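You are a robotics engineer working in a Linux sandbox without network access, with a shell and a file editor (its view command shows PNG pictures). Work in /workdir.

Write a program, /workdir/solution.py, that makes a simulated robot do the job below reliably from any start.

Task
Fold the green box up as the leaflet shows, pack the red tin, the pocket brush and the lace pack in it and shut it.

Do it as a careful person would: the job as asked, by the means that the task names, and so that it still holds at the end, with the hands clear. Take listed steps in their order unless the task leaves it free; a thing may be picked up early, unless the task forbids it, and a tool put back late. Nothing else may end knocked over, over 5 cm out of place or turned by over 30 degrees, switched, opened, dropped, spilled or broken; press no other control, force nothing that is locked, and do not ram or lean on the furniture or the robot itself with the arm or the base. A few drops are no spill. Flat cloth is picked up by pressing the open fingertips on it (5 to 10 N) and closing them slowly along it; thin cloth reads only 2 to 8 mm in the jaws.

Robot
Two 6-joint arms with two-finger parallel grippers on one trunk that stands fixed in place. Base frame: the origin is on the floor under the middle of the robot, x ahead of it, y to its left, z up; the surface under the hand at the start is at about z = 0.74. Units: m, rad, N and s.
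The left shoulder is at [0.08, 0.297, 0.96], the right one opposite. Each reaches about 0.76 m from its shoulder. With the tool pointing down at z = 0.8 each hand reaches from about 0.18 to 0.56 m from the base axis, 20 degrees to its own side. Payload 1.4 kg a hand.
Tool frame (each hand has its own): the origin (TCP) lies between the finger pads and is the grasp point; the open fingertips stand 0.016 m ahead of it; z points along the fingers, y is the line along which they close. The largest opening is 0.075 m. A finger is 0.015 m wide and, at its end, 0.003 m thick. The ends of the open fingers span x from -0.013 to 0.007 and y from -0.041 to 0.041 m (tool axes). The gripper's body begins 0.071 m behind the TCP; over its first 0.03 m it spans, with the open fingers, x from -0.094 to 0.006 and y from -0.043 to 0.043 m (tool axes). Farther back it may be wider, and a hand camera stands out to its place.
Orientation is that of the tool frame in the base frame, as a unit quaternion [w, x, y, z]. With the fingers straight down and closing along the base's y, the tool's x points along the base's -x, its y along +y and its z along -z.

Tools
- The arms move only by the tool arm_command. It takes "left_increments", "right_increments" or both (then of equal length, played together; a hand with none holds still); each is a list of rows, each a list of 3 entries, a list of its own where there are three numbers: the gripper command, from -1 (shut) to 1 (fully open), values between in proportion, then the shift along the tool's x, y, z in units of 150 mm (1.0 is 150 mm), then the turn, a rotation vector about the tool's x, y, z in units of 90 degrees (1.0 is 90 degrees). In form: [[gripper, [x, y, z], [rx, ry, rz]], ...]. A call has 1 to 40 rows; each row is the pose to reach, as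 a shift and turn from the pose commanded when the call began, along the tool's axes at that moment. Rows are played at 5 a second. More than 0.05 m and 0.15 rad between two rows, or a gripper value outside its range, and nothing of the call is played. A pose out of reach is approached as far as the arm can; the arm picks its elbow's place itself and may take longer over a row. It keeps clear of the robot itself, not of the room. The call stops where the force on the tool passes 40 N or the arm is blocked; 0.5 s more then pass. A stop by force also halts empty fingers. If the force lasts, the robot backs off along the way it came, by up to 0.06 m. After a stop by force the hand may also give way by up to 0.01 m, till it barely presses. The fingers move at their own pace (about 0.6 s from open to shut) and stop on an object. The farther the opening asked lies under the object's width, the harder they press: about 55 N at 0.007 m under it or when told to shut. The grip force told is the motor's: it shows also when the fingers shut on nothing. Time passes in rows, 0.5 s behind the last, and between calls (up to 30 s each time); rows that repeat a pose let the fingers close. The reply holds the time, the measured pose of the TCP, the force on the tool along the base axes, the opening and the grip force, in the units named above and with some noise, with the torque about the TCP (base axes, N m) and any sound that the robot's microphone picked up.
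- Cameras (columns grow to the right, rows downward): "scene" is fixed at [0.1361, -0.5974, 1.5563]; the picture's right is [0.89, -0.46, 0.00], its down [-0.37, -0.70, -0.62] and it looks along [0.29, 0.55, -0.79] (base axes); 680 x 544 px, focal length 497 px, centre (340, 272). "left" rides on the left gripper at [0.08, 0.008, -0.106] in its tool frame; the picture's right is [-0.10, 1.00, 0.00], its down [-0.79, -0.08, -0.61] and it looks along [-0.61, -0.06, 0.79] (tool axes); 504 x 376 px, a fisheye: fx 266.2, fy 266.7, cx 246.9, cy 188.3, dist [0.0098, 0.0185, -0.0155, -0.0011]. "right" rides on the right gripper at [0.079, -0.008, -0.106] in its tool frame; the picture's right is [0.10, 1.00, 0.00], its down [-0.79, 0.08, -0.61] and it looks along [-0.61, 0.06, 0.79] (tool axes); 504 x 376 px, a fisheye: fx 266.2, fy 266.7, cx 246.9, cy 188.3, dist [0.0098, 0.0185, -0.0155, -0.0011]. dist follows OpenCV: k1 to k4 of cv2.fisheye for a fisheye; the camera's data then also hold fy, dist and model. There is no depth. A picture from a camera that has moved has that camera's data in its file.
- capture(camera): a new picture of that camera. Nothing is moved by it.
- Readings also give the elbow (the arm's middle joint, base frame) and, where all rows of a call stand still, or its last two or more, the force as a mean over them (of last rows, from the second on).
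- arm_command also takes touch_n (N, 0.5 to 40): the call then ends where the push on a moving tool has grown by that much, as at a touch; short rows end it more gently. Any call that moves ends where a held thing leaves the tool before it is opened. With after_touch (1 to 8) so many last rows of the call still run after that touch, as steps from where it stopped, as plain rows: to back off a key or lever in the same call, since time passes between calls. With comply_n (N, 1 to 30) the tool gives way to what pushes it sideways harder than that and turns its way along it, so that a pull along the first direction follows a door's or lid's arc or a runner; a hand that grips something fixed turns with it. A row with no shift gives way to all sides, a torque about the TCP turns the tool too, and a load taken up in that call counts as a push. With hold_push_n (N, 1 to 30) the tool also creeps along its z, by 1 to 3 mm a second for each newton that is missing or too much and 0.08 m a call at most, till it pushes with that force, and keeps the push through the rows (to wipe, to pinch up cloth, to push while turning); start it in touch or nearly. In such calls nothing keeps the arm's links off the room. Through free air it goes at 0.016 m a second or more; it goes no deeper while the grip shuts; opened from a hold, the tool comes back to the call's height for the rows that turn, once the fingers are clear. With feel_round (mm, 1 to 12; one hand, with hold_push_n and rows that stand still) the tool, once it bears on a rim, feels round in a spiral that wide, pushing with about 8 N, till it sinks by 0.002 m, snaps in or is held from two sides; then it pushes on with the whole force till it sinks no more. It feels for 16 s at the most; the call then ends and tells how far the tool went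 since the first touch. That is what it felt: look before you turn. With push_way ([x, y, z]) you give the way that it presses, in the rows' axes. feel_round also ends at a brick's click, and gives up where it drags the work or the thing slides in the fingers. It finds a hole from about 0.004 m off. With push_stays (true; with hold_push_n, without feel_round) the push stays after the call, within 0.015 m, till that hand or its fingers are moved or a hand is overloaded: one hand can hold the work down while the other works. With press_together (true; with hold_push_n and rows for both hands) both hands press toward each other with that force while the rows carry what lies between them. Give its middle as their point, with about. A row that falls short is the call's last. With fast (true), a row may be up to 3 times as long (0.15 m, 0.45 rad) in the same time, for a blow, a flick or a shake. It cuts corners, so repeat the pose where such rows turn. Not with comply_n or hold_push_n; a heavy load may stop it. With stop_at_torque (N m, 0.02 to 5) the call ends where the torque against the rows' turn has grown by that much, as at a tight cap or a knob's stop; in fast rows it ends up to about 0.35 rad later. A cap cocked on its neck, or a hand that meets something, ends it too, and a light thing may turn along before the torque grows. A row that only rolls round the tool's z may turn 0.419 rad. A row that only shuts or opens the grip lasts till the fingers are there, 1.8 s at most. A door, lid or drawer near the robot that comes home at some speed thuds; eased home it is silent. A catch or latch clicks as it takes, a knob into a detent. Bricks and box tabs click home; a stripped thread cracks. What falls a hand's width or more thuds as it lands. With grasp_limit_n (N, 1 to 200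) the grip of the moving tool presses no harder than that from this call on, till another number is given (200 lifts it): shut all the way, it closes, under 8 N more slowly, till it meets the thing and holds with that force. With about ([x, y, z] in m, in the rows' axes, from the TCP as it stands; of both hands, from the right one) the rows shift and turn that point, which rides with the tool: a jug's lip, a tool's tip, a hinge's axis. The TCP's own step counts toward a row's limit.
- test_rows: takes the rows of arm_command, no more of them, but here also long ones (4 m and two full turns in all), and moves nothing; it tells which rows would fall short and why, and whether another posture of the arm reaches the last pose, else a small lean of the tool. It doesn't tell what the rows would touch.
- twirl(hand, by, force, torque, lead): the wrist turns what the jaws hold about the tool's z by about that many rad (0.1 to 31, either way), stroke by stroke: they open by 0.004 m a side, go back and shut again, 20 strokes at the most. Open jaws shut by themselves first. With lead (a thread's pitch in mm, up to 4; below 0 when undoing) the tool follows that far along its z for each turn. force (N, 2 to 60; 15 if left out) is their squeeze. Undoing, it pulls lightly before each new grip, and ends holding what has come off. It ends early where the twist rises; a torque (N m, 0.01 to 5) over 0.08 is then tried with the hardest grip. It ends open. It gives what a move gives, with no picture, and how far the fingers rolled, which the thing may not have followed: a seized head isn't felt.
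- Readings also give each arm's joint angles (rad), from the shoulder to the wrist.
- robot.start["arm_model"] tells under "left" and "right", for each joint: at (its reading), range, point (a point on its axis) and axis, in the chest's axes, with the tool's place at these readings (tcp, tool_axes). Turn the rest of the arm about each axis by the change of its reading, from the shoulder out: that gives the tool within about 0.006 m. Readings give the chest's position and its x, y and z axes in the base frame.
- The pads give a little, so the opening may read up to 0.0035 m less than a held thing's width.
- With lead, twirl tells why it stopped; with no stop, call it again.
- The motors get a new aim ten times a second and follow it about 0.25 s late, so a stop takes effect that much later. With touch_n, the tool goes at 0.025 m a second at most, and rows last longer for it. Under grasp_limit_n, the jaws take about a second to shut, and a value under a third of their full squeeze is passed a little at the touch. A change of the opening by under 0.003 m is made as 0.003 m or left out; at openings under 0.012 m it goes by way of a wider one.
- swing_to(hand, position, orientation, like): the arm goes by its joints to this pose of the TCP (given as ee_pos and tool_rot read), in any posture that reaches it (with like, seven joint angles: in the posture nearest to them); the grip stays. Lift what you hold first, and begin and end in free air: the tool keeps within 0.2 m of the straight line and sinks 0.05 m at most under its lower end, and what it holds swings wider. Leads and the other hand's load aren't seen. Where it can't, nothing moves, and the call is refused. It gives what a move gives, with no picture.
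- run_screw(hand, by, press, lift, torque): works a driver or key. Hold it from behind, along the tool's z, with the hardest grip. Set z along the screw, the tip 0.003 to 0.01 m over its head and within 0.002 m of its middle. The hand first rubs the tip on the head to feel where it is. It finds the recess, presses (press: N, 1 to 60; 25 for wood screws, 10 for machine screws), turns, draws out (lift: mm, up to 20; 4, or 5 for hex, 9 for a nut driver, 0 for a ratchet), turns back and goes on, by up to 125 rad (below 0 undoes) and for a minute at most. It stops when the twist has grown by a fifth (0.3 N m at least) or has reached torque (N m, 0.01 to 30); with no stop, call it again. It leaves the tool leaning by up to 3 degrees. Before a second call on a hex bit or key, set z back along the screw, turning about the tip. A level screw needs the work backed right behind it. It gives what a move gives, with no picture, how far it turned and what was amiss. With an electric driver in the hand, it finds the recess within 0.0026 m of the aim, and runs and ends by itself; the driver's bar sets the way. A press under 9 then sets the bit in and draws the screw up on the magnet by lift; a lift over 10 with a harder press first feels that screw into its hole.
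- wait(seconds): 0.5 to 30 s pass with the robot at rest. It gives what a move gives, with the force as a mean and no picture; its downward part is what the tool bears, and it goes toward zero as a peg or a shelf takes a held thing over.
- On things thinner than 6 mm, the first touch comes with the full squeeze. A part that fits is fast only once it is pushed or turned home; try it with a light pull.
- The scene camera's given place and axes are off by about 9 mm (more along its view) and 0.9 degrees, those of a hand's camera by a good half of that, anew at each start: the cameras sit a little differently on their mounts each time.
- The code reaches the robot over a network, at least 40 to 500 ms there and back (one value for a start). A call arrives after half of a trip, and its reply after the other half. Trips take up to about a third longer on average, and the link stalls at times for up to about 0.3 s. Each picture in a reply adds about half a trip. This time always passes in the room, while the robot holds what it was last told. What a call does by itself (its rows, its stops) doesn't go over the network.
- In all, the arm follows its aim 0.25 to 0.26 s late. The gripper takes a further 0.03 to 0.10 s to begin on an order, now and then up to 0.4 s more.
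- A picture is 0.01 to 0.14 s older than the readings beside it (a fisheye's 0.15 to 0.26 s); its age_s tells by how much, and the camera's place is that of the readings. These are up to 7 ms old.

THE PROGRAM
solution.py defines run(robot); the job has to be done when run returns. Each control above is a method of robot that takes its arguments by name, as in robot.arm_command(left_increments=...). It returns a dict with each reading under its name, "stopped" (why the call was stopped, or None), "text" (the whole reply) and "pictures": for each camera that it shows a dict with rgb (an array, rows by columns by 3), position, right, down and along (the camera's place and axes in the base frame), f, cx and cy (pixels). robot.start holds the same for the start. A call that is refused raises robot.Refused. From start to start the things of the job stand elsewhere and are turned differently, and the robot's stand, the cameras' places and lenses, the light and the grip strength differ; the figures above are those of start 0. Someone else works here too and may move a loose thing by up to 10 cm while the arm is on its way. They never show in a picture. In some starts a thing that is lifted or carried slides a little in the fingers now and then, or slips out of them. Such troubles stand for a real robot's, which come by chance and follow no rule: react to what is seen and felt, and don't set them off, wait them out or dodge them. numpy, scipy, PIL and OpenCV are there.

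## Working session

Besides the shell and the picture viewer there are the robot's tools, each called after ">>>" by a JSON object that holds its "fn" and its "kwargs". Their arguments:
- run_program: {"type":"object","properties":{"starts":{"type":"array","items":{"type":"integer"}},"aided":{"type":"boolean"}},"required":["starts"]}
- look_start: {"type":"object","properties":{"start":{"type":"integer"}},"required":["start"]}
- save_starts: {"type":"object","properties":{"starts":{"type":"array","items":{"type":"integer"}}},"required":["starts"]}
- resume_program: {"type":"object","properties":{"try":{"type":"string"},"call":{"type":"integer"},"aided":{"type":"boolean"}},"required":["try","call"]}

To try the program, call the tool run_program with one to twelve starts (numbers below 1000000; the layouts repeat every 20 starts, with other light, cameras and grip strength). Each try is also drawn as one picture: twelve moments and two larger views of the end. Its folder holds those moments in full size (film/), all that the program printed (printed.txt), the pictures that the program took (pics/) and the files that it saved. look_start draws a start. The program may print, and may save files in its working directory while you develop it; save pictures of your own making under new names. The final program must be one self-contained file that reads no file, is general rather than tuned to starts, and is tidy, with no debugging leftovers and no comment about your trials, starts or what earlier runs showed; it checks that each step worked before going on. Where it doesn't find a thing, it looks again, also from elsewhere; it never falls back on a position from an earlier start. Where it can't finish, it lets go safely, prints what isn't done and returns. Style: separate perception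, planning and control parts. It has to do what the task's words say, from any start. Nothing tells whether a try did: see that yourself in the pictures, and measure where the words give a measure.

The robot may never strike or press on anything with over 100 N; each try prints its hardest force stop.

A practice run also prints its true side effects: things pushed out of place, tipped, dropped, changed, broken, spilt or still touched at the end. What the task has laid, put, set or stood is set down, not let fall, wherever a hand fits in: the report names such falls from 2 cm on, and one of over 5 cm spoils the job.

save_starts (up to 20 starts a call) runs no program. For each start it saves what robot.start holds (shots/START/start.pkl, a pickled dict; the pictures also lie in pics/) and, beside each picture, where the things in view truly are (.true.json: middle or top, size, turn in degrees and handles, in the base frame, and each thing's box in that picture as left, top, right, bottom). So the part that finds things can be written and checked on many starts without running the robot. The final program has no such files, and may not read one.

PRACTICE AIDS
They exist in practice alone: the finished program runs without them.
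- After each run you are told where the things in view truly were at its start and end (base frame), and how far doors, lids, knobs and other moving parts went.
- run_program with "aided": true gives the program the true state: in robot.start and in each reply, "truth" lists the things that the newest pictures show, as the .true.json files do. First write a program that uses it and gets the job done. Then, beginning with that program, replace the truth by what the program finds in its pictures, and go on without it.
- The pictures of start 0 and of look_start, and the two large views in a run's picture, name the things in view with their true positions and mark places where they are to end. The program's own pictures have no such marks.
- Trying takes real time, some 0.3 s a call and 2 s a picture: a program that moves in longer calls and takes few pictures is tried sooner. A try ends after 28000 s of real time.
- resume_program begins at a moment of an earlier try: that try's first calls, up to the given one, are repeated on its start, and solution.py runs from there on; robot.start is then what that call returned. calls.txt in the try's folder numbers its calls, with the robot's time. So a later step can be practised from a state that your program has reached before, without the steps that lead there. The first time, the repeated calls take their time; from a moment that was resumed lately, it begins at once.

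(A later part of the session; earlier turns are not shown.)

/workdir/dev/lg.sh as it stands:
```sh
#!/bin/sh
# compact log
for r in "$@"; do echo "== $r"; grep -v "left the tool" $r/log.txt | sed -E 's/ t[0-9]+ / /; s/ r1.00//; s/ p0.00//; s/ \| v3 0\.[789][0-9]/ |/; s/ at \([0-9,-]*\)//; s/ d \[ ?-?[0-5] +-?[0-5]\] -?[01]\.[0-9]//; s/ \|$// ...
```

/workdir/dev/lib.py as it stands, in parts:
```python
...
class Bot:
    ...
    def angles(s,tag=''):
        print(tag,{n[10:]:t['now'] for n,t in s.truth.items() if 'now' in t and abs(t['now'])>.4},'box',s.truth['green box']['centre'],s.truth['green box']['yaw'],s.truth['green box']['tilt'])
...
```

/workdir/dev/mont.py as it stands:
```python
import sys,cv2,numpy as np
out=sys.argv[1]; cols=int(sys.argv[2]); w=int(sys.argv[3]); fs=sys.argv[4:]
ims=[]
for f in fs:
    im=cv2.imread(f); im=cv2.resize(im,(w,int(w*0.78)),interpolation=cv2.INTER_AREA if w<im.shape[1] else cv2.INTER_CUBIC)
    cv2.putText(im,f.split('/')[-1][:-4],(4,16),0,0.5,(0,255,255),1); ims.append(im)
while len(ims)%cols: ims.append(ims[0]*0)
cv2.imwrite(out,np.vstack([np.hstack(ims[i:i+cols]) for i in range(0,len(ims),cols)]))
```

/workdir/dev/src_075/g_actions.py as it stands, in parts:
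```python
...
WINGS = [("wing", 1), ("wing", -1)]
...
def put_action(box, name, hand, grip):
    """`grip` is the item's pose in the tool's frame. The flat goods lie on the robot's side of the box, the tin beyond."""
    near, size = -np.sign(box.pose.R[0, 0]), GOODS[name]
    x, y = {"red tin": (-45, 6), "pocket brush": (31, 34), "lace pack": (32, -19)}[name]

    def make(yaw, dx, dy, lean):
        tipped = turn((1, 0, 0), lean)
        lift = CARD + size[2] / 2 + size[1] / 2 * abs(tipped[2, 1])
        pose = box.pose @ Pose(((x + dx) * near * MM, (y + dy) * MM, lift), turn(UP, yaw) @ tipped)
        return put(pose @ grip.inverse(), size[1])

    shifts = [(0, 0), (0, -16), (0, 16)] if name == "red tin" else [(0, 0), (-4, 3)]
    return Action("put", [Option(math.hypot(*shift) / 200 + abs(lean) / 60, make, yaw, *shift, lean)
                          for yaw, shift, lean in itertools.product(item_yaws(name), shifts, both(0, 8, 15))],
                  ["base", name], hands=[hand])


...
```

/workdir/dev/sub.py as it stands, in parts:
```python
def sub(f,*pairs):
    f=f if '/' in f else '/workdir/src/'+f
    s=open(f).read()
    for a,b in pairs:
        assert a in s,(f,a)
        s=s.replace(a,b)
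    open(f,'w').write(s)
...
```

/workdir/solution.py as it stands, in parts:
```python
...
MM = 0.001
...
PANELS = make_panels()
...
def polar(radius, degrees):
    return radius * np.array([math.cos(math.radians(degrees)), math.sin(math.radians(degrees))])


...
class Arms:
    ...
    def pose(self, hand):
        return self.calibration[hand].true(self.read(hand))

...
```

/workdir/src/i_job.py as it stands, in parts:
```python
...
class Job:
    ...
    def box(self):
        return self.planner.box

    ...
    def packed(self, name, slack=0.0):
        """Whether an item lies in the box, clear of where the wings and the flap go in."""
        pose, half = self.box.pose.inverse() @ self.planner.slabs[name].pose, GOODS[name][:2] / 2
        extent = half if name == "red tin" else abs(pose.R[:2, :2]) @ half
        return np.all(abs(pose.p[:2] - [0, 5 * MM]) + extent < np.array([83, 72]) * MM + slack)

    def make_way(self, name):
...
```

```bash
cd /workdir && python3 - <<'E'
import sys; sys.path.insert(0,'dev')
from sub import sub
sub('src/g_actions.py',('{"red tin": (-45, 6), "pocket brush": (31, 34), "lace pack": (32, -19)}','{"red tin": (-44, 8), "pocket brush": (30, 35), "lace pack": (28, -21)}'))
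sub('src/i_job.py',("""        return np.all(abs(pose.p[:2] - [0, 5 * MM]) + extent < np.array([83, 72]) * MM + slack)
""","""        wing = WINGS[int(pose.p[0] < 0)]
        room = np.clip(84 + polar(PANELS[wing].length, self.box.angles[wing])[0], 78, 83)
        return np.all(abs(pose.p[:2] - [0, 5 * MM]) + extent < np.array([room, 72]) * MM + slack)
"""))
E
cat dev/sub.py; cat dev/x1.py; sh dev/mk.sh x1; grep -n "def packed" -A9 solution.py; cat src/b_arm.py
```

```text
def sub(f,*pairs):
    f=f if '/' in f else '/workdir/src/'+f
    s=open(f).read()
    for a,b in pairs:
        assert a in s,(f,a)
        s=s.replace(a,b)
    open(f,'w').write(s)
def swap(f,start,end,new):
    f=f if '/' in f else '/workdir/src/'+f
    s=open(f).read(); i=s.index(start); j=s.index(end,i+1) if end else len(s)
    open(f,'w').write(s[:i]+new+s[j:])
def run(robot): drive(Aided(robot))
2261:    def packed(self, name, slack=0.0):
2262-        """Whether an item lies in the box, clear of where the wings and the flap go in."""
2263-        pose, half = self.box.pose.inverse() @ self.planner.slabs[name].pose, GOODS[name][:2] / 2
2264-        extent = half if name == "red tin" else abs(pose.R[:2, :2]) @ half
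2265-        wing = WINGS[int(pose.p[0] < 0)]
2266-        room = np.clip(84 + polar(PANELS[wing].length, self.box.angles[wing])[0], 78, 83)
2267-        return np.all(abs(pose.p[:2] - [0, 5 * MM]) + extent < np.array([room, 72]) * MM + slack)
2268-
2269-    def make_way(self, name):
2270-        """Slides the box to where an item can be both taken and put into it. Returns whether there is such a place."""
# =============================================================================
# Arm model
# =============================================================================

ARM_BASE = {"left": np.array([0.06, 0.3, 0.96]), "right": np.array([0.06, -0.3, 0.96])}
UPPER_ARM, FOREARM, WRIST_LINK = 0.264, 0.2522, 0.074
WRIST_IN_TOOL = np.array([-0.044, 0.0, -0.1663])
JOINT_STIFFNESS = np.array([70.0, 80.0, 75.0, 10.0, 9.5, 10.0])
MAX_GAP = 0.075
TIP_AHEAD = 0.016


class Posture:
    """The elbow-up posture in which an arm holds its tool at a pose."""

    def __init__(self, hand, pose):
        base, x, z = ARM_BASE[hand], pose.R[:, 0], pose.R[:, 2]
        wrist = pose(WRIST_IN_TOOL)
        heading = math.atan2(wrist[1] - base[1], wrist[0] - base[0])
        out = np.array([math.cos(heading), math.sin(heading), 0.0])
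        side = np.array([-out[1], out[0], 0.0])
        swing = math.asin(max(-1.0, min(1.0, z @ side)))
        pitch = math.atan2(z @ out, z[2]) % (2 * math.pi)
        link = math.sin(pitch) * out + math.cos(pitch) * UP
        back = math.cos(pitch) * out - math.sin(pitch) * UP
        roll = math.atan2(cross(back, x) @ z, back @ x)
        shoulder, knuckle = base + 0.02 * out, wrist - WRIST_LINK * link
        r, height = (knuckle - shoulder) @ out, knuckle[2] - shoulder[2]
        span = math.hypot(r, height)
        bend = math.acos(max(-1.0, min(1.0, (span ** 2 - UPPER_ARM ** 2 - FOREARM ** 2) / (2 * UPPER_ARM * FOREARM))))
        lift = math.atan2(r, height) - math.atan2(FOREARM * math.sin(bend), UPPER_ARM + FOREARM * math.cos(bend))
        elbow = shoulder + UPPER_ARM * (math.sin(lift) * out + math.cos(lift) * UP)
        nod = pitch - lift - bend - 0.24
        self.joints = np.array([heading, lift, bend + 0.24, nod, swing, roll])
        self.points = [base, shoulder, elbow, knuckle, wrist, wrist]
        self.axes = [UP, side, side, side, back, z]
        self.margin = min((UPPER_ARM + FOREARM - 0.004 - span) * 10, 2.814 - bend, 1.536 - abs(nod),
                          1.536 - abs(swing), 2.059 - abs(roll), 2.059 - lift, lift + 1.536)
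        self.masses = [(1.5, (shoulder + elbow) / 2), (1.0, (elbow + knuckle) / 2), (0.45, knuckle), (0.4, wrist),
                       (0.7, wrist + 0.07 * z)]

    def torques(self, wrench, origin):
        return np.array([axis @ (wrench[3:] + cross(origin - point, wrench[:3]))
                         for point, axis in zip(self.points, self.axes)])

    def stiffness(self, point):
        """The force that it takes to hold a point of the tool off its place, per metre."""
        jacobian = np.array([cross(axis, point - origin) for origin, axis in zip(self.points, self.axes)])
        return np.linalg.inv(jacobian.T @ (jacobian / JOINT_STIFFNESS[:, None]) + np.eye(3) / 2000)

    def turned(self, pose, changes):
        for point, axis, change in list(zip(self.points, self.axes, changes))[::-1]:
            pose = Pose.hinge(point, axis * change) @ pose
        return pose

    def gravity_torques(self):
        return np.array([sum(9.81 * m * cross(UP, c - point) @ axis for m, c in self.masses[first:])
                         for first, point, axis in zip((0, 0, 1, 3, 4, 4), self.points, self.axes)])


def forward(hand, joints):
    """The tool pose at given joint angles."""
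    heading, lift, elbow, nod, swing, roll = joints
    out = np.array([math.cos(heading), math.sin(heading), 0.0])

    def pitched(angle):
        return math.sin(angle) * out + math.cos(angle) * UP

    link, back = pitched(lift + elbow + nod), pitched(lift + elbow + nod + math.pi / 2)
    wrist = (ARM_BASE[hand] + 0.02 * out + UPPER_ARM * pitched(lift) + FOREARM * pitched(lift + elbow - 0.24)
             + WRIST_LINK * link)
    z = math.cos(swing) * link + math.sin(swing) * cross(UP, out)
    R = axes_zx(z, math.cos(roll) * back + math.sin(roll) * cross(z, back))
    return Pose(wrist - R @ WRIST_IN_TOOL, R)


# Balls (x, y, z, radius in mm, tool frame) that cover one finger, from its pad outward, and the rest of the hand.
FINGER_BALLS = np.array([[4, 1.5, 13, 3], [-1, 1.5, 13, 3], [-6, 1.5, 13, 3], [3, 3, 3, 4], [-15, 3, 3, 4],
                         [1, 5.5, -12, 6], [-14, 5.5, -12, 6], [-28, 5.5, -12, 6], [-2, 10, -28, 10], [-22, 10, -28, 10],
                         [-42, 10, -30, 10], [-6, 15, -46, 14], [-34, 15, -48, 14], [-62, 15, -54, 12],
                         [-6, 15, -64, 14], [-42, 15, -64, 14], [-80, 15, -65, 13]]) * MM
HAND_BALLS = np.array([[x, y, -86, 16] for x in (-9, -32, -56, -79) for y in (-30, 0, 30)]
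                      + [[-44, 0, -112, 34], [-44, 0, -140, 34], [-44, 0, -166, 38],
                         [25, 0, -115, 10], [52, 0, -115, 10], [83, 0, -112, 20]]) * MM
FINGER_COUNT, WRIST_BALLS = 2 * len(FINGER_BALLS), slice(-11, -9)


def arm_balls(hand, pose, gap):
    """Centres and radii of balls that cover an arm; the fingers' come first."""
    finger = FINGER_BALLS + [0, gap / 2, 0, 0]
    tool = np.vstack([finger, finger * [1, -1, 1, 1], HAND_BALLS])
    posture = Posture(hand, pose)
    _, shoulder, elbow, knuckle, wrist, _ = posture.points
    links = [wrist + 0.05 * posture.axes[4], wrist - 0.05 * posture.axes[4], *np.linspace(knuckle, elbow, 5),
             *np.linspace(elbow, shoulder, 5)[1:]]
    return np.vstack([pose(tool[:, :3]), links]), np.r_[tool[:, 3], 0.034, 0.034, np.full(9, 0.05)]


class Calibration:
    """Maps what an arm's motors report to where its tool and camera truly are.

    The values are six joint offsets, the sag of four joints per N m, the lean of the base and the camera's offset.
    """

    MEAN = np.r_[np.radians([0, -0.1, 0.2, 0, 0, 0]), np.radians([0.045, 0.06, 0.61, 1.5]), np.radians([0, -0.8]), np.zeros(6)]
    SPREAD = np.r_[np.radians([1.3, 0.45, 0.45, 2.4, 1.8, 2.0]), np.radians([0.015, 0.04, 0.08, 0.3]), np.radians([0.25, 0.35]),
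                   [0.0055] * 3, [0.007] * 3]

    def __init__(self, hand, values=None):
        self.hand = hand
        self.values = self.MEAN.copy() if values is None else values
        self.lean = Pose.hinge(ARM_BASE[hand], np.r_[self.values[10:12], 0])

    def true(self, read, posture=None):
        posture = posture or Posture(self.hand, read)
        return self.lean @ posture.turned(read, self.values[:6] + np.r_[0, self.values[6:10], 0] * posture.gravity_torques())

    def read(self, true, rounds=3):
        read = true
        for _ in range(rounds):
            read = read.nudged(true.minus(self.true(read)))
        return read

    def mount(self, nominal):
        return nominal.nudged(self.values[12:])
```

>>> {"fn": "run_program", "kwargs": {"starts": [57,58,142,143,144,150], "aided": true}}

```text
start 57: the program ran to its end; ended at 2083 s after 924 calls; force stops 0; side effects: none; picture: runs/078_start57/film.png
truly, at the start (base frame, m): green box middle [0.404, -0.183, 0.741], turned 153.0 degrees; red tin middle [0.671, 0.175, 0.757], turned 103.0 degrees; green box inside top [0.404, -0.185, 0.743], turned 153.0 degrees; pocket brush middle [0.588, 0.155, 0.758], turned 103.0 degrees; lace pack middle [0.51, 0.137, 0.756], turned 103.0 degrees; green box right side middle [0.297, -0.127, 0.741], turned to -0.0 degrees (shut 90.0, open 0.0); green box right back ear middle [0.248, -0.223, 0.741], turned to 0.0 degrees (shut 90.0, open 0.0); green box right front ear middle [0.347, -0.032, 0.741], turned to -0.0 degrees (shut 90.0, open 0.0); green box back wall middle [0.353, -0.281, 0.741], turned to -0.0 degrees (shut 90.0, open 0.0); green box front wall middle [0.455, -0.085, 0.741], turned to -0.0 degrees (shut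 90.0, open 0.0); green box right lid wing middle [0.206, -0.328, 0.741], turned to 0.0 degrees (shut 90.0, open 0.0); green box wall top middle [0.47, -0.056, 0.741], turned to -0.0 degrees (shut 90.0, open 0.0); green box lid middle [0.304, -0.375, 0.741], turned to -0.0 degrees (shut 90.0, open 0.0); green box inner wall middle [0.485, -0.028, 0.741], turned to -0.0 degrees (shut 90.0, open 0.0); green box left side middle [0.511, -0.239, 0.741], turned to -0.0 degrees (shut 90.0, open 0.0); green box left back ear middle [0.462, -0.334, 0.741], turned to 0.0 degrees (shut 90.0, open 0.0)
truly, at the end (base frame, m): green box middle [0.384, -0.101, 0.741], turned -174.0 degrees
truly, parts that move: green box right side turns from 90 (shut) to 0 (open) degrees: -0 at the start, -0 to 157.9 on the way, 90 at the end; green box right back ear turns from 90 (shut) to 0 (open) degrees: 0 at the start, -63.5 to 149.5 on the way, 89.5 at the end; green box right front ear turns from 90 (shut) to 0 (open) degrees: -0 at the start, -63.2 to 151 on the way, 89.6 at the end; green box back wall turns from 90 (shut) to 0 (open) degrees: -0 at the start, -1.1 to 90.4 on the way, 87.8 at the end; green box front wall turns from 90 (shut) to 0 (open) degrees: -0 at the start, -2.1 to 90.7 on the way, 89.5 at the end; green box right lid wing turns from 90 (shut) to 0 (open) degrees: 0 at the start, 0 to 159.1 on the way, 94.4 at the end; green box wall top turns from 90 (shut) to 0 (open) degrees: -0 at the start, -4.6 to 97.3 on the way, 94 at the end; green box lid turns from 90 (shut) to 0 (open) degrees: -0 at the start, -0.7 to 91.7 on the way, 91.7 at the end
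END fr90 ri94 in85 ba88 li92 fl88 s+90 fe+90 be+90 w+94 s-90 fe-90 be-90 w-94

start 58: the program ran to its end; ended at 2048 s after 916 calls; force stops 0; side effects: none; picture: runs/078_start58/film.png
truly, at the start (base frame, m): green box middle [0.302, -0.256, 0.741], turned 143.0 degrees; red tin middle [0.457, 0.129, 0.757], turned 98.0 degrees; green box inside top [0.301, -0.257, 0.743], turned 143.0 degrees; pocket brush middle [0.372, 0.117, 0.758], turned 98.0 degrees; lace pack middle [0.293, 0.106, 0.756], turned 98.0 degrees; goods board middle [0.382, 0.119, 0.744], turned 98.0 degrees; green box right front ear middle [0.272, -0.097, 0.741], turned to -0.0 degrees (shut 90.0, open 0.0); green box front wall middle [0.369, -0.168, 0.741], turned to -0.0 degrees (shut 90.0, open 0.0); green box wall top middle [0.389, -0.143, 0.741], turned to -0.0 degrees (shut 90.0, open 0.0); green box right side middle [0.206, -0.183, 0.741], turned to 0.0 degrees (shut 90.0, open 0.0); green box inner wall middle [0.408, -0.117, 0.741], turned to -0.0 degrees (shut 90.0, open 0.0); green box left front ear middle [0.463, -0.244, 0.741], turned to -0.0 degrees (shut 90.0, open 0.0); green box right back ear middle [0.141, -0.268, 0.741], turned to 0.0 degrees (shut 90.0, open 0.0); green box back wall middle [0.234, -0.344, 0.741], turned to -0.0 degrees (shut 90.0, open 0.0); green box left side middle [0.398, -0.33, 0.741], turned to -0.0 degrees (shut 90.0, open 0.0); green box left back ear middle [0.332, -0.415, 0.741], turned to 0.0 degrees (shut 90.0, open 0.0)
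truly, at the end (base frame, m): goods board middle [0.382, 0.119, 0.744], turned 98.0 degrees
truly, parts that move: green box right front ear turns from 90 (shut) to 0 (open) degrees: -0 at the start, -55.4 to 150.3 on the way, 89.6 at the end; green box front wall turns from 90 (shut) to 0 (open) degrees: -0 at the start, -1.3 to 90.5 on the way, 89.5 at the end; green box wall top turns from 90 (shut) to 0 (open) degrees: -0 at the start, -3.5 to 97.1 on the way, 93.8 at the end; green box right side turns from 90 (shut) to 0 (open) degrees: 0 at the start, 0 to 155.7 on the way, 90.4 at the end; green box inner wall turns from 90 (shut) to 0 (open) degrees: -0 at the start, -0 to 110 on the way, 85.4 at the end; green box left front ear turns from 90 (shut) to 0 (open) degrees: -0 at the start, -42.9 to 151.8 on the way, 89.6 at the end; green box right back ear turns from 90 (shut) to 0 (open) degrees: 0 at the start, -55.7 to 150.8 on the way, 89.5 at the end; green box back wall turns from 90 (shut) to 0 (open) degrees: -0 at the start, -0.7 to 90.4 on the way, 87.8 at the end
END fr90 ri94 in85 ba88 li92 fl87 s+90 fe+90 be+90 w+92 s-90 fe-90 be-90 w-95

start 142: the program ran to its end; ended at 1122 s after 525 calls; force stops 0; side effects: none; picture: runs/078_start142/film.png
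truly, at the start (base frame, m): green box middle [0.414, -0.163, 0.741], turned 143.0 degrees; red tin middle [0.558, 0.245, 0.757], turned 114.0 degrees; green box inside top [0.413, -0.164, 0.743], turned 143.0 degrees; pocket brush middle [0.48, 0.21, 0.758], turned 114.0 degrees; lace pack middle [0.407, 0.178, 0.756], turned 114.0 degrees; green box right side middle [0.318, -0.09, 0.741], turned to -0.0 degrees (shut 90.0, open 0.0); green box right back ear middle [0.253, -0.175, 0.741], turned to 0.0 degrees (shut 90.0, open 0.0); green box right front ear middle [0.384, -0.004, 0.741], turned to -0.0 degrees (shut 90.0, open 0.0); green box back wall middle [0.347, -0.251, 0.741], turned to -0.0 degrees (shut 90.0, open 0.0); green box front wall middle [0.481, -0.075, 0.741], turned to -0.0 degrees (shut 90.0, open 0.0); green box right lid wing middle [0.194, -0.271, 0.741], turned to 0.0 degrees (shut 90.0, open 0.0); green box wall top middle [0.501, -0.049, 0.741], turned to -0.0 degrees (shut 90.0, open 0.0); green box inner wall middle [0.52, -0.024, 0.741], turned to -0.0 degrees (shut 90.0, open 0.0); green box lid middle [0.283, -0.335, 0.741], turned to 0.0 degrees (shut 90.0, open 0.0); green box left side middle [0.51, -0.236, 0.741], turned to 0.0 degrees (shut 90.0, open 0.0); green box left back ear middle [0.444, -0.322, 0.741], turned to 0.0 degrees (shut 90.0, open 0.0)
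truly, at the end (base frame, m): green box middle [0.363, -0.139, 0.742], turned 163.0 degrees; red tin middle [0.558, 0.245, 0.757], turned 114.0 degrees; green box inside top [0.363, -0.141, 0.743], turned 163.0 degrees; pocket brush middle [0.48, 0.21, 0.758], turned 114.0 degrees; lace pack middle [0.407, 0.178, 0.756], turned 114.0 degrees; green box lid flap middle [0.272, -0.443, 0.742], turned to 0.0 degrees (shut 90.0, open 0.0); green box right lid wing middle [0.196, -0.318, 0.742], turned to 0.2 degrees (shut 90.0, open 0.0); goods board middle [0.489, 0.214, 0.744], turned 114.0 degrees; green box lid middle [0.301, -0.347, 0.741], turned to 0.0 degrees (shut 90.0, open 0.0)
truly, parts that move: green box right side turns from 90 (shut) to 0 (open) degrees: -0 at the start, -0 to 157.2 on the way, 83.4 at the end; green box right back ear turns from 90 (shut) to 0 (open) degrees: 0 at the start, -60.6 to 149.8 on the way, 87.8 at the end; green box right front ear turns from 90 (shut) to 0 (open) degrees: -0 at the start, -60.3 to 150.8 on the way, 88.8 at the end; green box back wall turns from 90 (shut) to 0 (open) degrees: -0 at the start, -1.5 to 0.1 on the way, -0 at the end; green box front wall turns from 90 (shut) to 0 (open) degrees: -0 at the start, -1.7 to 91.3 on the way, 52.1 at the end; green box right lid wing turns from 90 (shut) to 0 (open) degrees: 0 at the start, 0 to 0.2 on the way, 0.2 at the end; green box wall top turns from 90 (shut) to 0 (open) degrees: -0 at the start, -4.1 to 41.5 on the way, 20.4 at the end; green box inner wall turns from 90 (shut) to 0 (open) degrees: -0 at the start, -0 to 67.5 on the way, 38.6 at the end
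FAILED roll_front neither hand can reach to roll
END fr52 ri20 in39 s+83 fe+89 be+88 s-88 fe-89 be-89

start 143: the program ran to its end; ended at 2417 s after 1059 calls; force stops 0; side effects: none; picture: runs/078_start143/film.png
truly, at the start (base frame, m): green box middle [0.519, -0.04, 0.741], turned 143.0 degrees; red tin middle [0.589, 0.328, 0.757], turned 96.0 degrees; green box inside top [0.518, -0.042, 0.743], turned 143.0 degrees; pocket brush middle [0.504, 0.319, 0.758], turned 96.0 degrees; lace pack middle [0.424, 0.311, 0.756], turned 96.0 degrees; green box right back ear middle [0.358, -0.054, 0.741], turned to 0.0 degrees (shut 90.0, open 0.0); green box right lid wing middle [0.3, -0.151, 0.741], turned to 0.0 degrees (shut 90.0, open 0.0); green box right side middle [0.423, 0.032, 0.741], turned to -0.0 degrees (shut 90.0, open 0.0); green box back wall middle [0.453, -0.129, 0.741], turned to -0.0 degrees (shut 90.0, open 0.0); green box lid middle [0.39, -0.213, 0.741], turned to 0.0 degrees (shut 90.0, open 0.0); green box right front ear middle [0.488, 0.118, 0.741], turned to -0.0 degrees (shut 90.0, open 0.0); green box lid flap middle [0.329, -0.294, 0.741], turned to 0.0 degrees (shut 90.0, open 0.0); green box front wall middle [0.586, 0.048, 0.741], turned to -0.0 degrees (shut 90.0, open 0.0); green box left lid wing middle [0.475, -0.282, 0.741], turned to 0.0 degrees (shut 90.0, open 0.0); green box left back ear middle [0.551, -0.199, 0.741], turned to 0.0 degrees (shut 90.0, open 0.0); green box wall top middle [0.605, 0.074, 0.741], turned to -0.0 degrees (shut 90.0, open 0.0)
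truly, at the end (base frame, m): green box middle [0.4, -0.069, 0.741], turned -161.0 degrees; goods board middle [0.514, 0.32, 0.744], turned 96.0 degrees
truly, parts that move: green box right back ear turns from 90 (shut) to 0 (open) degrees: 0 at the start, -69 to 148.6 on the way, 89.5 at the end; green box right lid wing turns from 90 (shut) to 0 (open) degrees: 0 at the start, 0 to 157.3 on the way, 93 at the end; green box right side turns from 90 (shut) to 0 (open) degrees: -0 at the start, -0 to 159.5 on the way, 90.1 at the end; green box back wall turns from 90 (shut) to 0 (open) degrees: -0 at the start, -0.4 to 90.4 on the way, 88 at the end; green box lid turns from 90 (shut) to 0 (open) degrees: 0 at the start, -0.5 to 94.4 on the way, 94.3 at the end; green box right front ear turns from 90 (shut) to 0 (open) degrees: -0 at the start, -68.7 to 150.7 on the way, 89.6 at the end; green box lid flap turns from 90 (shut) to 0 (open) degrees: 0 at the start, 0 to 123.9 on the way, 85.5 at the end; green box front wall turns from 90 (shut) to 0 (open) degrees: -0 at the start, -1.5 to 90.6 on the way, 89.5 at the end
END fr90 ri92 in87 ba88 li94 fl86 s+90 fe+90 be+90 w+93 s-90 fe-90 be-90 w-94

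start 144: the program ran to its end; ended at 2385 s after 952 calls; force stops 0; side effects: none; picture: runs/078_start144/film.png
truly, at the start (base frame, m): green box middle [0.463, -0.084, 0.741], turned 152.0 degrees; red tin middle [0.405, 0.172, 0.757], turned -69.0 degrees; green box inside top [0.462, -0.086, 0.743], turned 152.0 degrees; pocket brush middle [0.484, 0.203, 0.758], turned -69.0 degrees; lace pack middle [0.559, 0.232, 0.756], turned -69.0 degrees; green box right back ear middle [0.306, -0.122, 0.741], turned to 0.0 degrees (shut 90.0, open 0.0); green box right side middle [0.357, -0.027, 0.741], turned to -0.0 degrees (shut 90.0, open 0.0); green box back wall middle [0.411, -0.182, 0.741], turned to -0.0 degrees (shut 90.0, open 0.0); green box right front ear middle [0.408, 0.067, 0.741], turned to -0.0 degrees (shut 90.0, open 0.0); green box right lid wing middle [0.263, -0.226, 0.741], turned to 0.0 degrees (shut 90.0, open 0.0); green box lid middle [0.361, -0.275, 0.741], turned to 0.0 degrees (shut 90.0, open 0.0); green box front wall middle [0.516, 0.013, 0.741], turned to -0.0 degrees (shut 90.0, open 0.0); green box wall top middle [0.531, 0.042, 0.741], turned to -0.0 degrees (shut 90.0, open 0.0); green box left back ear middle [0.518, -0.236, 0.741], turned to 0.0 degrees (shut 90.0, open 0.0); green box left side middle [0.57, -0.142, 0.741], turned to -0.0 degrees (shut 90.0, open 0.0); green box inner wall middle [0.546, 0.07, 0.741], turned to 0.0 degrees (shut 90.0, open 0.0)
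truly, at the end (base frame, m): green box middle [0.377, -0.123, 0.741], turned -174.0 degrees; green box inside top [0.377, -0.125, 0.743], turned -174.0 degrees; green box right back ear middle [0.323, -0.208, 0.77], turned to 89.5 degrees (shut 90.0, open 0.0); goods board middle [0.474, 0.203, 0.744], turned -69.0 degrees
truly, parts that move: green box right back ear turns from 90 (shut) to 0 (open) degrees: 0 at the start, -61.2 to 149.8 on the way, 89.5 at the end; green box right side turns from 90 (shut) to 0 (open) degrees: -0 at the start, -0 to 157.2 on the way, 90.1 at the end; green box back wall turns from 90 (shut) to 0 (open) degrees: -0 at the start, -0.5 to 90.4 on the way, 87.8 at the end; green box right front ear turns from 90 (shut) to 0 (open) degrees: -0 at the start, -60.9 to 150.8 on the way, 89.6 at the end; green box right lid wing turns from 90 (shut) to 0 (open) degrees: 0 at the start, 0 to 157.2 on the way, 92.5 at the end; green box lid turns from 90 (shut) to 0 (open) degrees: 0 at the start, -0.5 to 91.6 on the way, 91.6 at the end; green box front wall turns from 90 (shut) to 0 (open) degrees: -0 at the start, -1.5 to 90.8 on the way, 89.5 at the end; green box wall top turns from 90 (shut) to 0 (open) degrees: -0 at the start, -3.8 to 97.5 on the way, 92.6 at the end
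END fr90 ri93 in87 ba88 li92 fl88 s+90 fe+90 be+90 w+92 s-90 fe-90 be-90 w-93

start 150: the program ran to its end; ended at 2095 s after 966 calls; force stops 0; side effects: none; picture: runs/078_start150/film.png
truly, at the start (base frame, m): green box middle [0.285, -0.21, 0.741], turned -163.0 degrees; red tin middle [0.405, 0.219, 0.757], turned 135.0 degrees; green box inside top [0.285, -0.212, 0.743], turned -163.0 degrees; pocket brush middle [0.344, 0.159, 0.758], turned 135.0 degrees; lace pack middle [0.287, 0.103, 0.756], turned 135.0 degrees; green box front wall middle [0.253, -0.104, 0.741], turned to -0.0 degrees (shut 90.0, open 0.0); green box wall top middle [0.243, -0.073, 0.741], turned to -0.0 degrees (shut 90.0, open 0.0); green box left side middle [0.4, -0.175, 0.741], turned to 0.0 degrees (shut 90.0, open 0.0); green box left front ear middle [0.369, -0.072, 0.741], turned to -0.0 degrees (shut 90.0, open 0.0); green box inner wall middle [0.234, -0.042, 0.741], turned to -0.0 degrees (shut 90.0, open 0.0); green box right side middle [0.169, -0.245, 0.741], turned to -0.0 degrees (shut 90.0, open 0.0); green box right front ear middle [0.138, -0.142, 0.741], turned to -0.0 degrees (shut 90.0, open 0.0); green box back wall middle [0.317, -0.316, 0.741], turned to -0.0 degrees (shut 90.0, open 0.0); goods board middle [0.351, 0.166, 0.744], turned 135.0 degrees; green box left back ear middle [0.431, -0.278, 0.741], turned to 0.0 degrees (shut 90.0, open 0.0); green box right back ear middle [0.201, -0.348, 0.741], turned to 0.0 degrees (shut 90.0, open 0.0)
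truly, at the end (base frame, m): goods board middle [0.351, 0.166, 0.744], turned 135.0 degrees
truly, parts that move: green box front wall turns from 90 (shut) to 0 (open) degrees: -0 at the start, -1.3 to 90.5 on the way, 89.5 at the end; green box wall top turns from 90 (shut) to 0 (open) degrees: -0 at the start, -3.2 to 97.9 on the way, 93.9 at the end; green box left side turns from 90 (shut) to 0 (open) degrees: 0 at the start, 0 to 149.7 on the way, 89.9 at the end; green box left front ear turns from 90 (shut) to 0 (open) degrees: -0 at the start, -33.4 to 151.3 on the way, 89.6 at the end; green box inner wall turns from 90 (shut) to 0 (open) degrees: -0 at the start, -0 to 108.9 on the way, 85.4 at the end; green box right side turns from 90 (shut) to 0 (open) degrees: -0 at the start, -0 to 157.6 on the way, 89.7 at the end; green box right front ear turns from 90 (shut) to 0 (open) degrees: -0 at the start, -61.6 to 151 on the way, 89.6 at the end; green box back wall turns from 90 (shut) to 0 (open) degrees: -0 at the start, -0.9 to 90.4 on the way, 87.8 at the end
END fr90 ri94 in85 ba88 li92 fl88 s+90 fe+90 be+90 w+92 s-90 fe-90 be-90 w-96
```

```bash
cd /workdir; sh dev/lg.sh runs/078_start142; for r in runs/078*; do echo -n "${r#runs/}: "; for n in "red tin" "pocket brush" "lace pack"; do grep "goods $n" $r/log.txt | tail -1 | sed -E 's/.*\[ *([-0-9.]+) +([-0-9.]+) .*/(\1,\2)/' | tr '\n' ' '; done; echo; grep -E " (roll|seat|shut) " $r/log.txt | cut -c1-150; done; sed -n 120,200p dev/harness.py
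```

```text
== runs/078_start142
survey 13 box (405,-167,142) off [-8.5 -4.1  0.   0.   0.  -1.1] board (480,200,114) leaflet (587,-198,352);48 DONE survey ;77 o3 pry r#0 ~3: s+22 | v5 0.96;97 o5 swing r p0.08#1 ~3: s+76;113 o7 drag r p0.16#1 ~3: ;135 o9 pry r#0: s-24;152 o11 swing r#15: s-82;179 o13 press r#9: s-91 fe--22 be--22;195 o15 drag r#90: ;214 o17 swing l r0.94 p0.30#26: s+83 fe+-2;241 o19 press r#0: s+94 fe+-31 be+-30;242 DONE raise_sides s+93 fe+-30 be+-30 s-90 fe--21 be--21;266 o22 ear r#9 pin: be+89 fe--21;282 o24 drag r#90: ;306 o27 ear r r0.70#15 pin: be-91;330 o30 ear r r0.96#0 pin ~3: fe+89;346 o32 drag r r0.78 p0.07#106: s-90;362 o34 drag r p0.06#106:  | d [-1 -6] -0.6;388 o37 ear r r0.66#0 pin ~3: fe-89;389 DONE turn_ears s+92 fe+89 be+88 s-90 fe-89 be-89;410 o39 pry r r0.86 p0.45#2 ~3: in11;431 o41 pry r r0.86 p0.44#21: in18;447 o43 drag r p0.01#90: ;463 o45 drag r r0.58 p0.27#66: s+87 TRUE s+75;  stopped left off its path [ -4.9  -4.9 -43.1];523 o48 roll l r0.87 p0.08#2 pin: fr52 ri13 in47 s+84 fe+88 TRUE ri20 in39 | d [ 7 23] 1.7;FAILED neither hand can reach to roll;
078_start142: 
523 t1103 o48 roll l r0.87 p0.08#2 pin ~1 ~2: fr52 ri13 in47 s+84 fe+88 TRUE ri20 in39 | v3 0.76 at (355,-143,163) d [ 7 23] 1.7
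078_start143: (-44.1,8.) (31.2,35.) (30.9,-18.6) 
644 t1452 o58 roll l r0.70 p0.00#0 pin ~1 ~2: fr89 ri90 in90 fe+86 TRUE ri79 in100 | v5 0.85 at (369,-21,178) d [ 2 -1] -0.0
665 t1494 o60 seat r r1.00 p0.00#0 ~2: fe+84 | v5 0.87 at (368,-22,178) d [1 1] -0.0
1056 t2409 o103 shut r r1.00 p0.31#49 pin ~4 ~3: ba86 li94 fl56 be+90 w+90 w-90 TRUE fl86 | v5 0.78 at (409,-54,202) d [-1 10] 0.7
1057 DONE shut t2411 fr90 ri92 in87 ba88 li94 fl86 s+90 fe+90 be+90 w+93 s-90 fe-90 be-90 w-94
078_start144: (-45.5,6.1) (26.4,32.9) (25.,-21.8) 
536 t1334 o46 roll l r0.90 p0.17#4 pin ~1 ~2: fr88 ri96 in90 fe+87 TRUE ri80 in100 | v5 0.88 at (351,-134,179) d [ 3 -9] 0.7
557 t1384 o48 seat r r1.00 p0.00#0 ~1: ri100 in86 fe-87 TRUE ri92 | v5 0.88 at (351,-134,179) d [0 1] -0.1
949 t2377 o89 shut r r1.00 p0.31#49 pin ~4 ~3: ba86 li93 fl90 be+90 w+90 w-90 | v5 0.80 at (388,-121,186) d [-1  5] -0.0
950 DONE shut t2379 fr90 ri93 in87 ba88 li92 fl88 s+90 fe+90 be+90 w+92 s-90 fe-90 be-90 w-93
078_start150: (-46.9,7.) (28.2,30.7) (25.3,-21.4) 
553 t1188 o48 roll l r0.92 p0.17#4 pin ~1 ~2: fr89 ri95 in91 TRUE ri80 in99 | v5 0.94 at (378,-114,162) d [ 1 -8] 0.1
574 t1230 o50 seat r r1.00 p0.00#0 ~1: ri98 in89 | v5 0.95 at (379,-114,162) d [-1  0] -0.1
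963 t2088 o91 shut r r1.00 p0.33#42 pin ~3 ~2: ba86 li94 fl90 w+90 w-90 | v5 0.85 at (363,-195,163) d [0 0] 0.1
964 DONE shut t2090 fr90 ri94 in85 ba88 li92 fl88 s+90 fe+90 be+90 w+92 s-90 fe-90 be-90 w-96
078_start57: (-42.4,-12.3) (28.5,34.3) (27.7,-21.7) 
506 t1131 o44 roll l r0.97 p0.00#0 pin ~1 ~2: fr89 ri92 in90 TRUE ri80 in99 | v5 0.85 at (356,-77,178) d [ 0 -6] 0.2
527 t1173 o46 seat r r1.00 p0.00#0 ~1: ri95 in92 fe+87 TRUE in85 | v5 0.90 at (356,-77,178) d [0 0] -0.2
921 t2076 o89 shut r r1.00 p0.26#41 pin ~3 ~1: ba86 li93 fl90 be+90 w+90 w-90 | v5 0.85 at (391,-108,185) d [-1  6] -0.0
922 DONE shut t2077 fr90 ri94 in85 ba88 li92 fl88 s+90 fe+90 be+90 w+94 s-90 fe-90 be-90 w-94
078_start58: (-43.4,7.4) (29.6,35.6) (26.9,-21.5) 
506 t1108 o44 roll l r0.34 p0.17#4 pin ~0 ~0: fr89 ri92 in90 TRUE ri80 in99 | v5 0.85 at (392,-180,162) d [ 0 -6] -0.3
527 t1153 o46 seat r r1.00 p0.00#0 ~1:  | v5 0.92 at (392,-181,162) d [0 1] -0.1
913 t2041 o87 shut r r1.00 p0.31#49 pin ~2 ~2: ba86 li93 fl90 w+90 w-90 | v5 0.84 at (393,-128,186) d [-2  7] 0.1
914 DONE shut t2042 fr90 ri94 in85 ba88 li92 fl87 s+90 fe+90 be+90 w+92 s-90 fe-90 be-90 w-95
Aided=Dev
LAST={}; _track=track
def track(views,guesses,*a):
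    F=_track(views,guesses,*a); LAST.update(views=views,guesses=guesses,fit=F); return F
def drive(J,last='shut'):
    J.restore()
    try:
        while J.step<=STEPS.index(last):
            getattr(J,STEPS[J.step])(); J.step+=1; log(J.save(),'DONE',STEPS[J.step-1],'t%.0f'%J.arms.reply['time_s'],astr(tangles(J.robot)))
    except Failure as e: log('FAILED',e); print('FAILED',STEPS[J.step],e)
    J.park(*HANDS); J.cameras.look('scene'); print('END',astr(tangles(J.robot)))
def peek(J,tag,h,frame,names,cam='scene'):
    J.cameras.look(cam); A=J.arms; I=frame.inverse(); o=np.array(TIP)*MM; P=A.pose(h)(o); t=tangles(J.robot)
    print(f"{tag} tip={I(P)*1000} lag={I.R@(P-A.way[h].pose(o))*1000} F={I.R@A.force(h)} gap={A.gap(h)*1000:.1f} eff={I.R@A.effort[h]}",*['%s %.0f'%(short(n),t[n]) for n in names])
```

```bash
cd /workdir && cat dev/r5.py; echo ----; cat dev/r4.py; echo ---; sed -n '446,525p' runs/078_start142/calls.txt | cut -c1-90 | awk 'NR%1==0' | head -5; ls runs/078_start142/pics/*.png | sed 's/.*\///' | sort -n | tail -16 | tr '\n' ' '; cd runs/078_start142/pics;  python3 /workdir/dev/mont.py /tmp/m.png 4 420 $(ls *.png | sort -n | tail -12)
```

```text
exec(open('/workdir/dev/rp.py').read())
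out=[]
for r in sorted(glob.glob('/workdir/runs/06[589]*')):
    fs=sorted(glob.glob(r+'/gap*.pkl'))
    if not fs: continue
    d=load(r.replace('068','065')+'/sur001.pkl')
    for v in d['views']: v.doubt=(.02,.08)
    cal,box=calibrate([v for v in d['views'] if v.name in HANDS],d['box']); t=d['truth']['green box']; T0=Pose.planar(*t['centre'][:2],.74,t['yaw'])
    for f in fs:
        g=load(f); v=g['views'][0]; row=[]
        for new in (0,1):
            W=(box.pose if new else d['box'].pose)@T0.inverse(); a=cal[v.name]; tool=a.true(v.read); M=box.pose@d['box'].pose.inverse() if new else Pose()
            if new: v.pose=tool@a.mount(v.read.inverse()@v.given)
            name=min((n for n in GOODS if n in g['slabs']),key=lambda n:np.linalg.norm((g['slabs'][n].pose.p-tool.p-tool.R[:,2]*.025)[:2]))
            p=find_item(v,name,g['slabs'][name].pose.p,Box(M@g['box'].pose,g['box'].angles),M@g['board'])
            if p is None: break
            e=(p.p-W(g['truth'][name]['centre']))*1e3; u=unit((p.p-ARM_BASE[v.name])*[1,1,0]); z=tool.R[:,2]*[1,1,0]; row+=[e@unit(z),e@u,e@cross(UP,u),e@unit(tool.R[:,0]*[1,1,0])]
        else: out.append([int(r[-2:]),list(GOODS).index(name),HANDS.index(v.name),np.degrees(np.arcsin(np.linalg.norm(z))),np.linalg.norm((p.p-ARM_BASE[v.name])[:2])*1e3]+row)
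out=np.array(out); np.save('/tmp/gap.npy',out)
for lo,hi in ((0,18),(18,29),(29,41),(41,70)):
    a=out[(out[:,3]>lo)&(out[:,3]<=hi)]; print(lo,hi,len(a),'r',a[:,4].mean().round(),'old',a[:,5:9].mean(0),a[:,5:9].std(0),'new',a[:,9:].mean(0),a[:,9:].std(0))
----
exec(open('/workdir/dev/rp.py').read())
def ch(a,b):
    g=np.array([a.green,b.green])*(a.blocked+b.blocked<.5); c=(g.max(0)>.12)&(g.min(0)<.04); return int(cv2.erode(c.astype(np.uint8),None).sum()),int(50+.025*np.sum(g[0]>.12))
for run in sorted(os.listdir('runs'))[-8:]:
    R=Replay(run); sc=[n for n in R.names if 'scene' in n]; a,b=[R.view(n,True) for n in sc[:2]]; R.J.cameras.learn_tints([a,b]); c=copy.copy(b); px=int(b.focal[0]*.02/np.linalg.norm(b.pose.p-[.4,-.2,.74])); c.green=np.roll(b.green,px,1)
    print(run,ch(a,b),'2cm',ch(a,c),[round(bearing_of(R.J.parked[h].p-ARM_BASE[h])) for h in HANDS])
---
446 976.8 s capture
447 978.5 s wait
448 982.2 s arm_command
449 983.3 s wait
450 983.3 s capture
470_scene.png 473_right.png 477_right.png 485_right.png 486_scene.png 489_right.png 493_right.png 501_right.png 502_scene.png 505_right.png 509_right.png 514_left.png 562_left.png 563_scene.png 566_left.png 569_scene.png 
```

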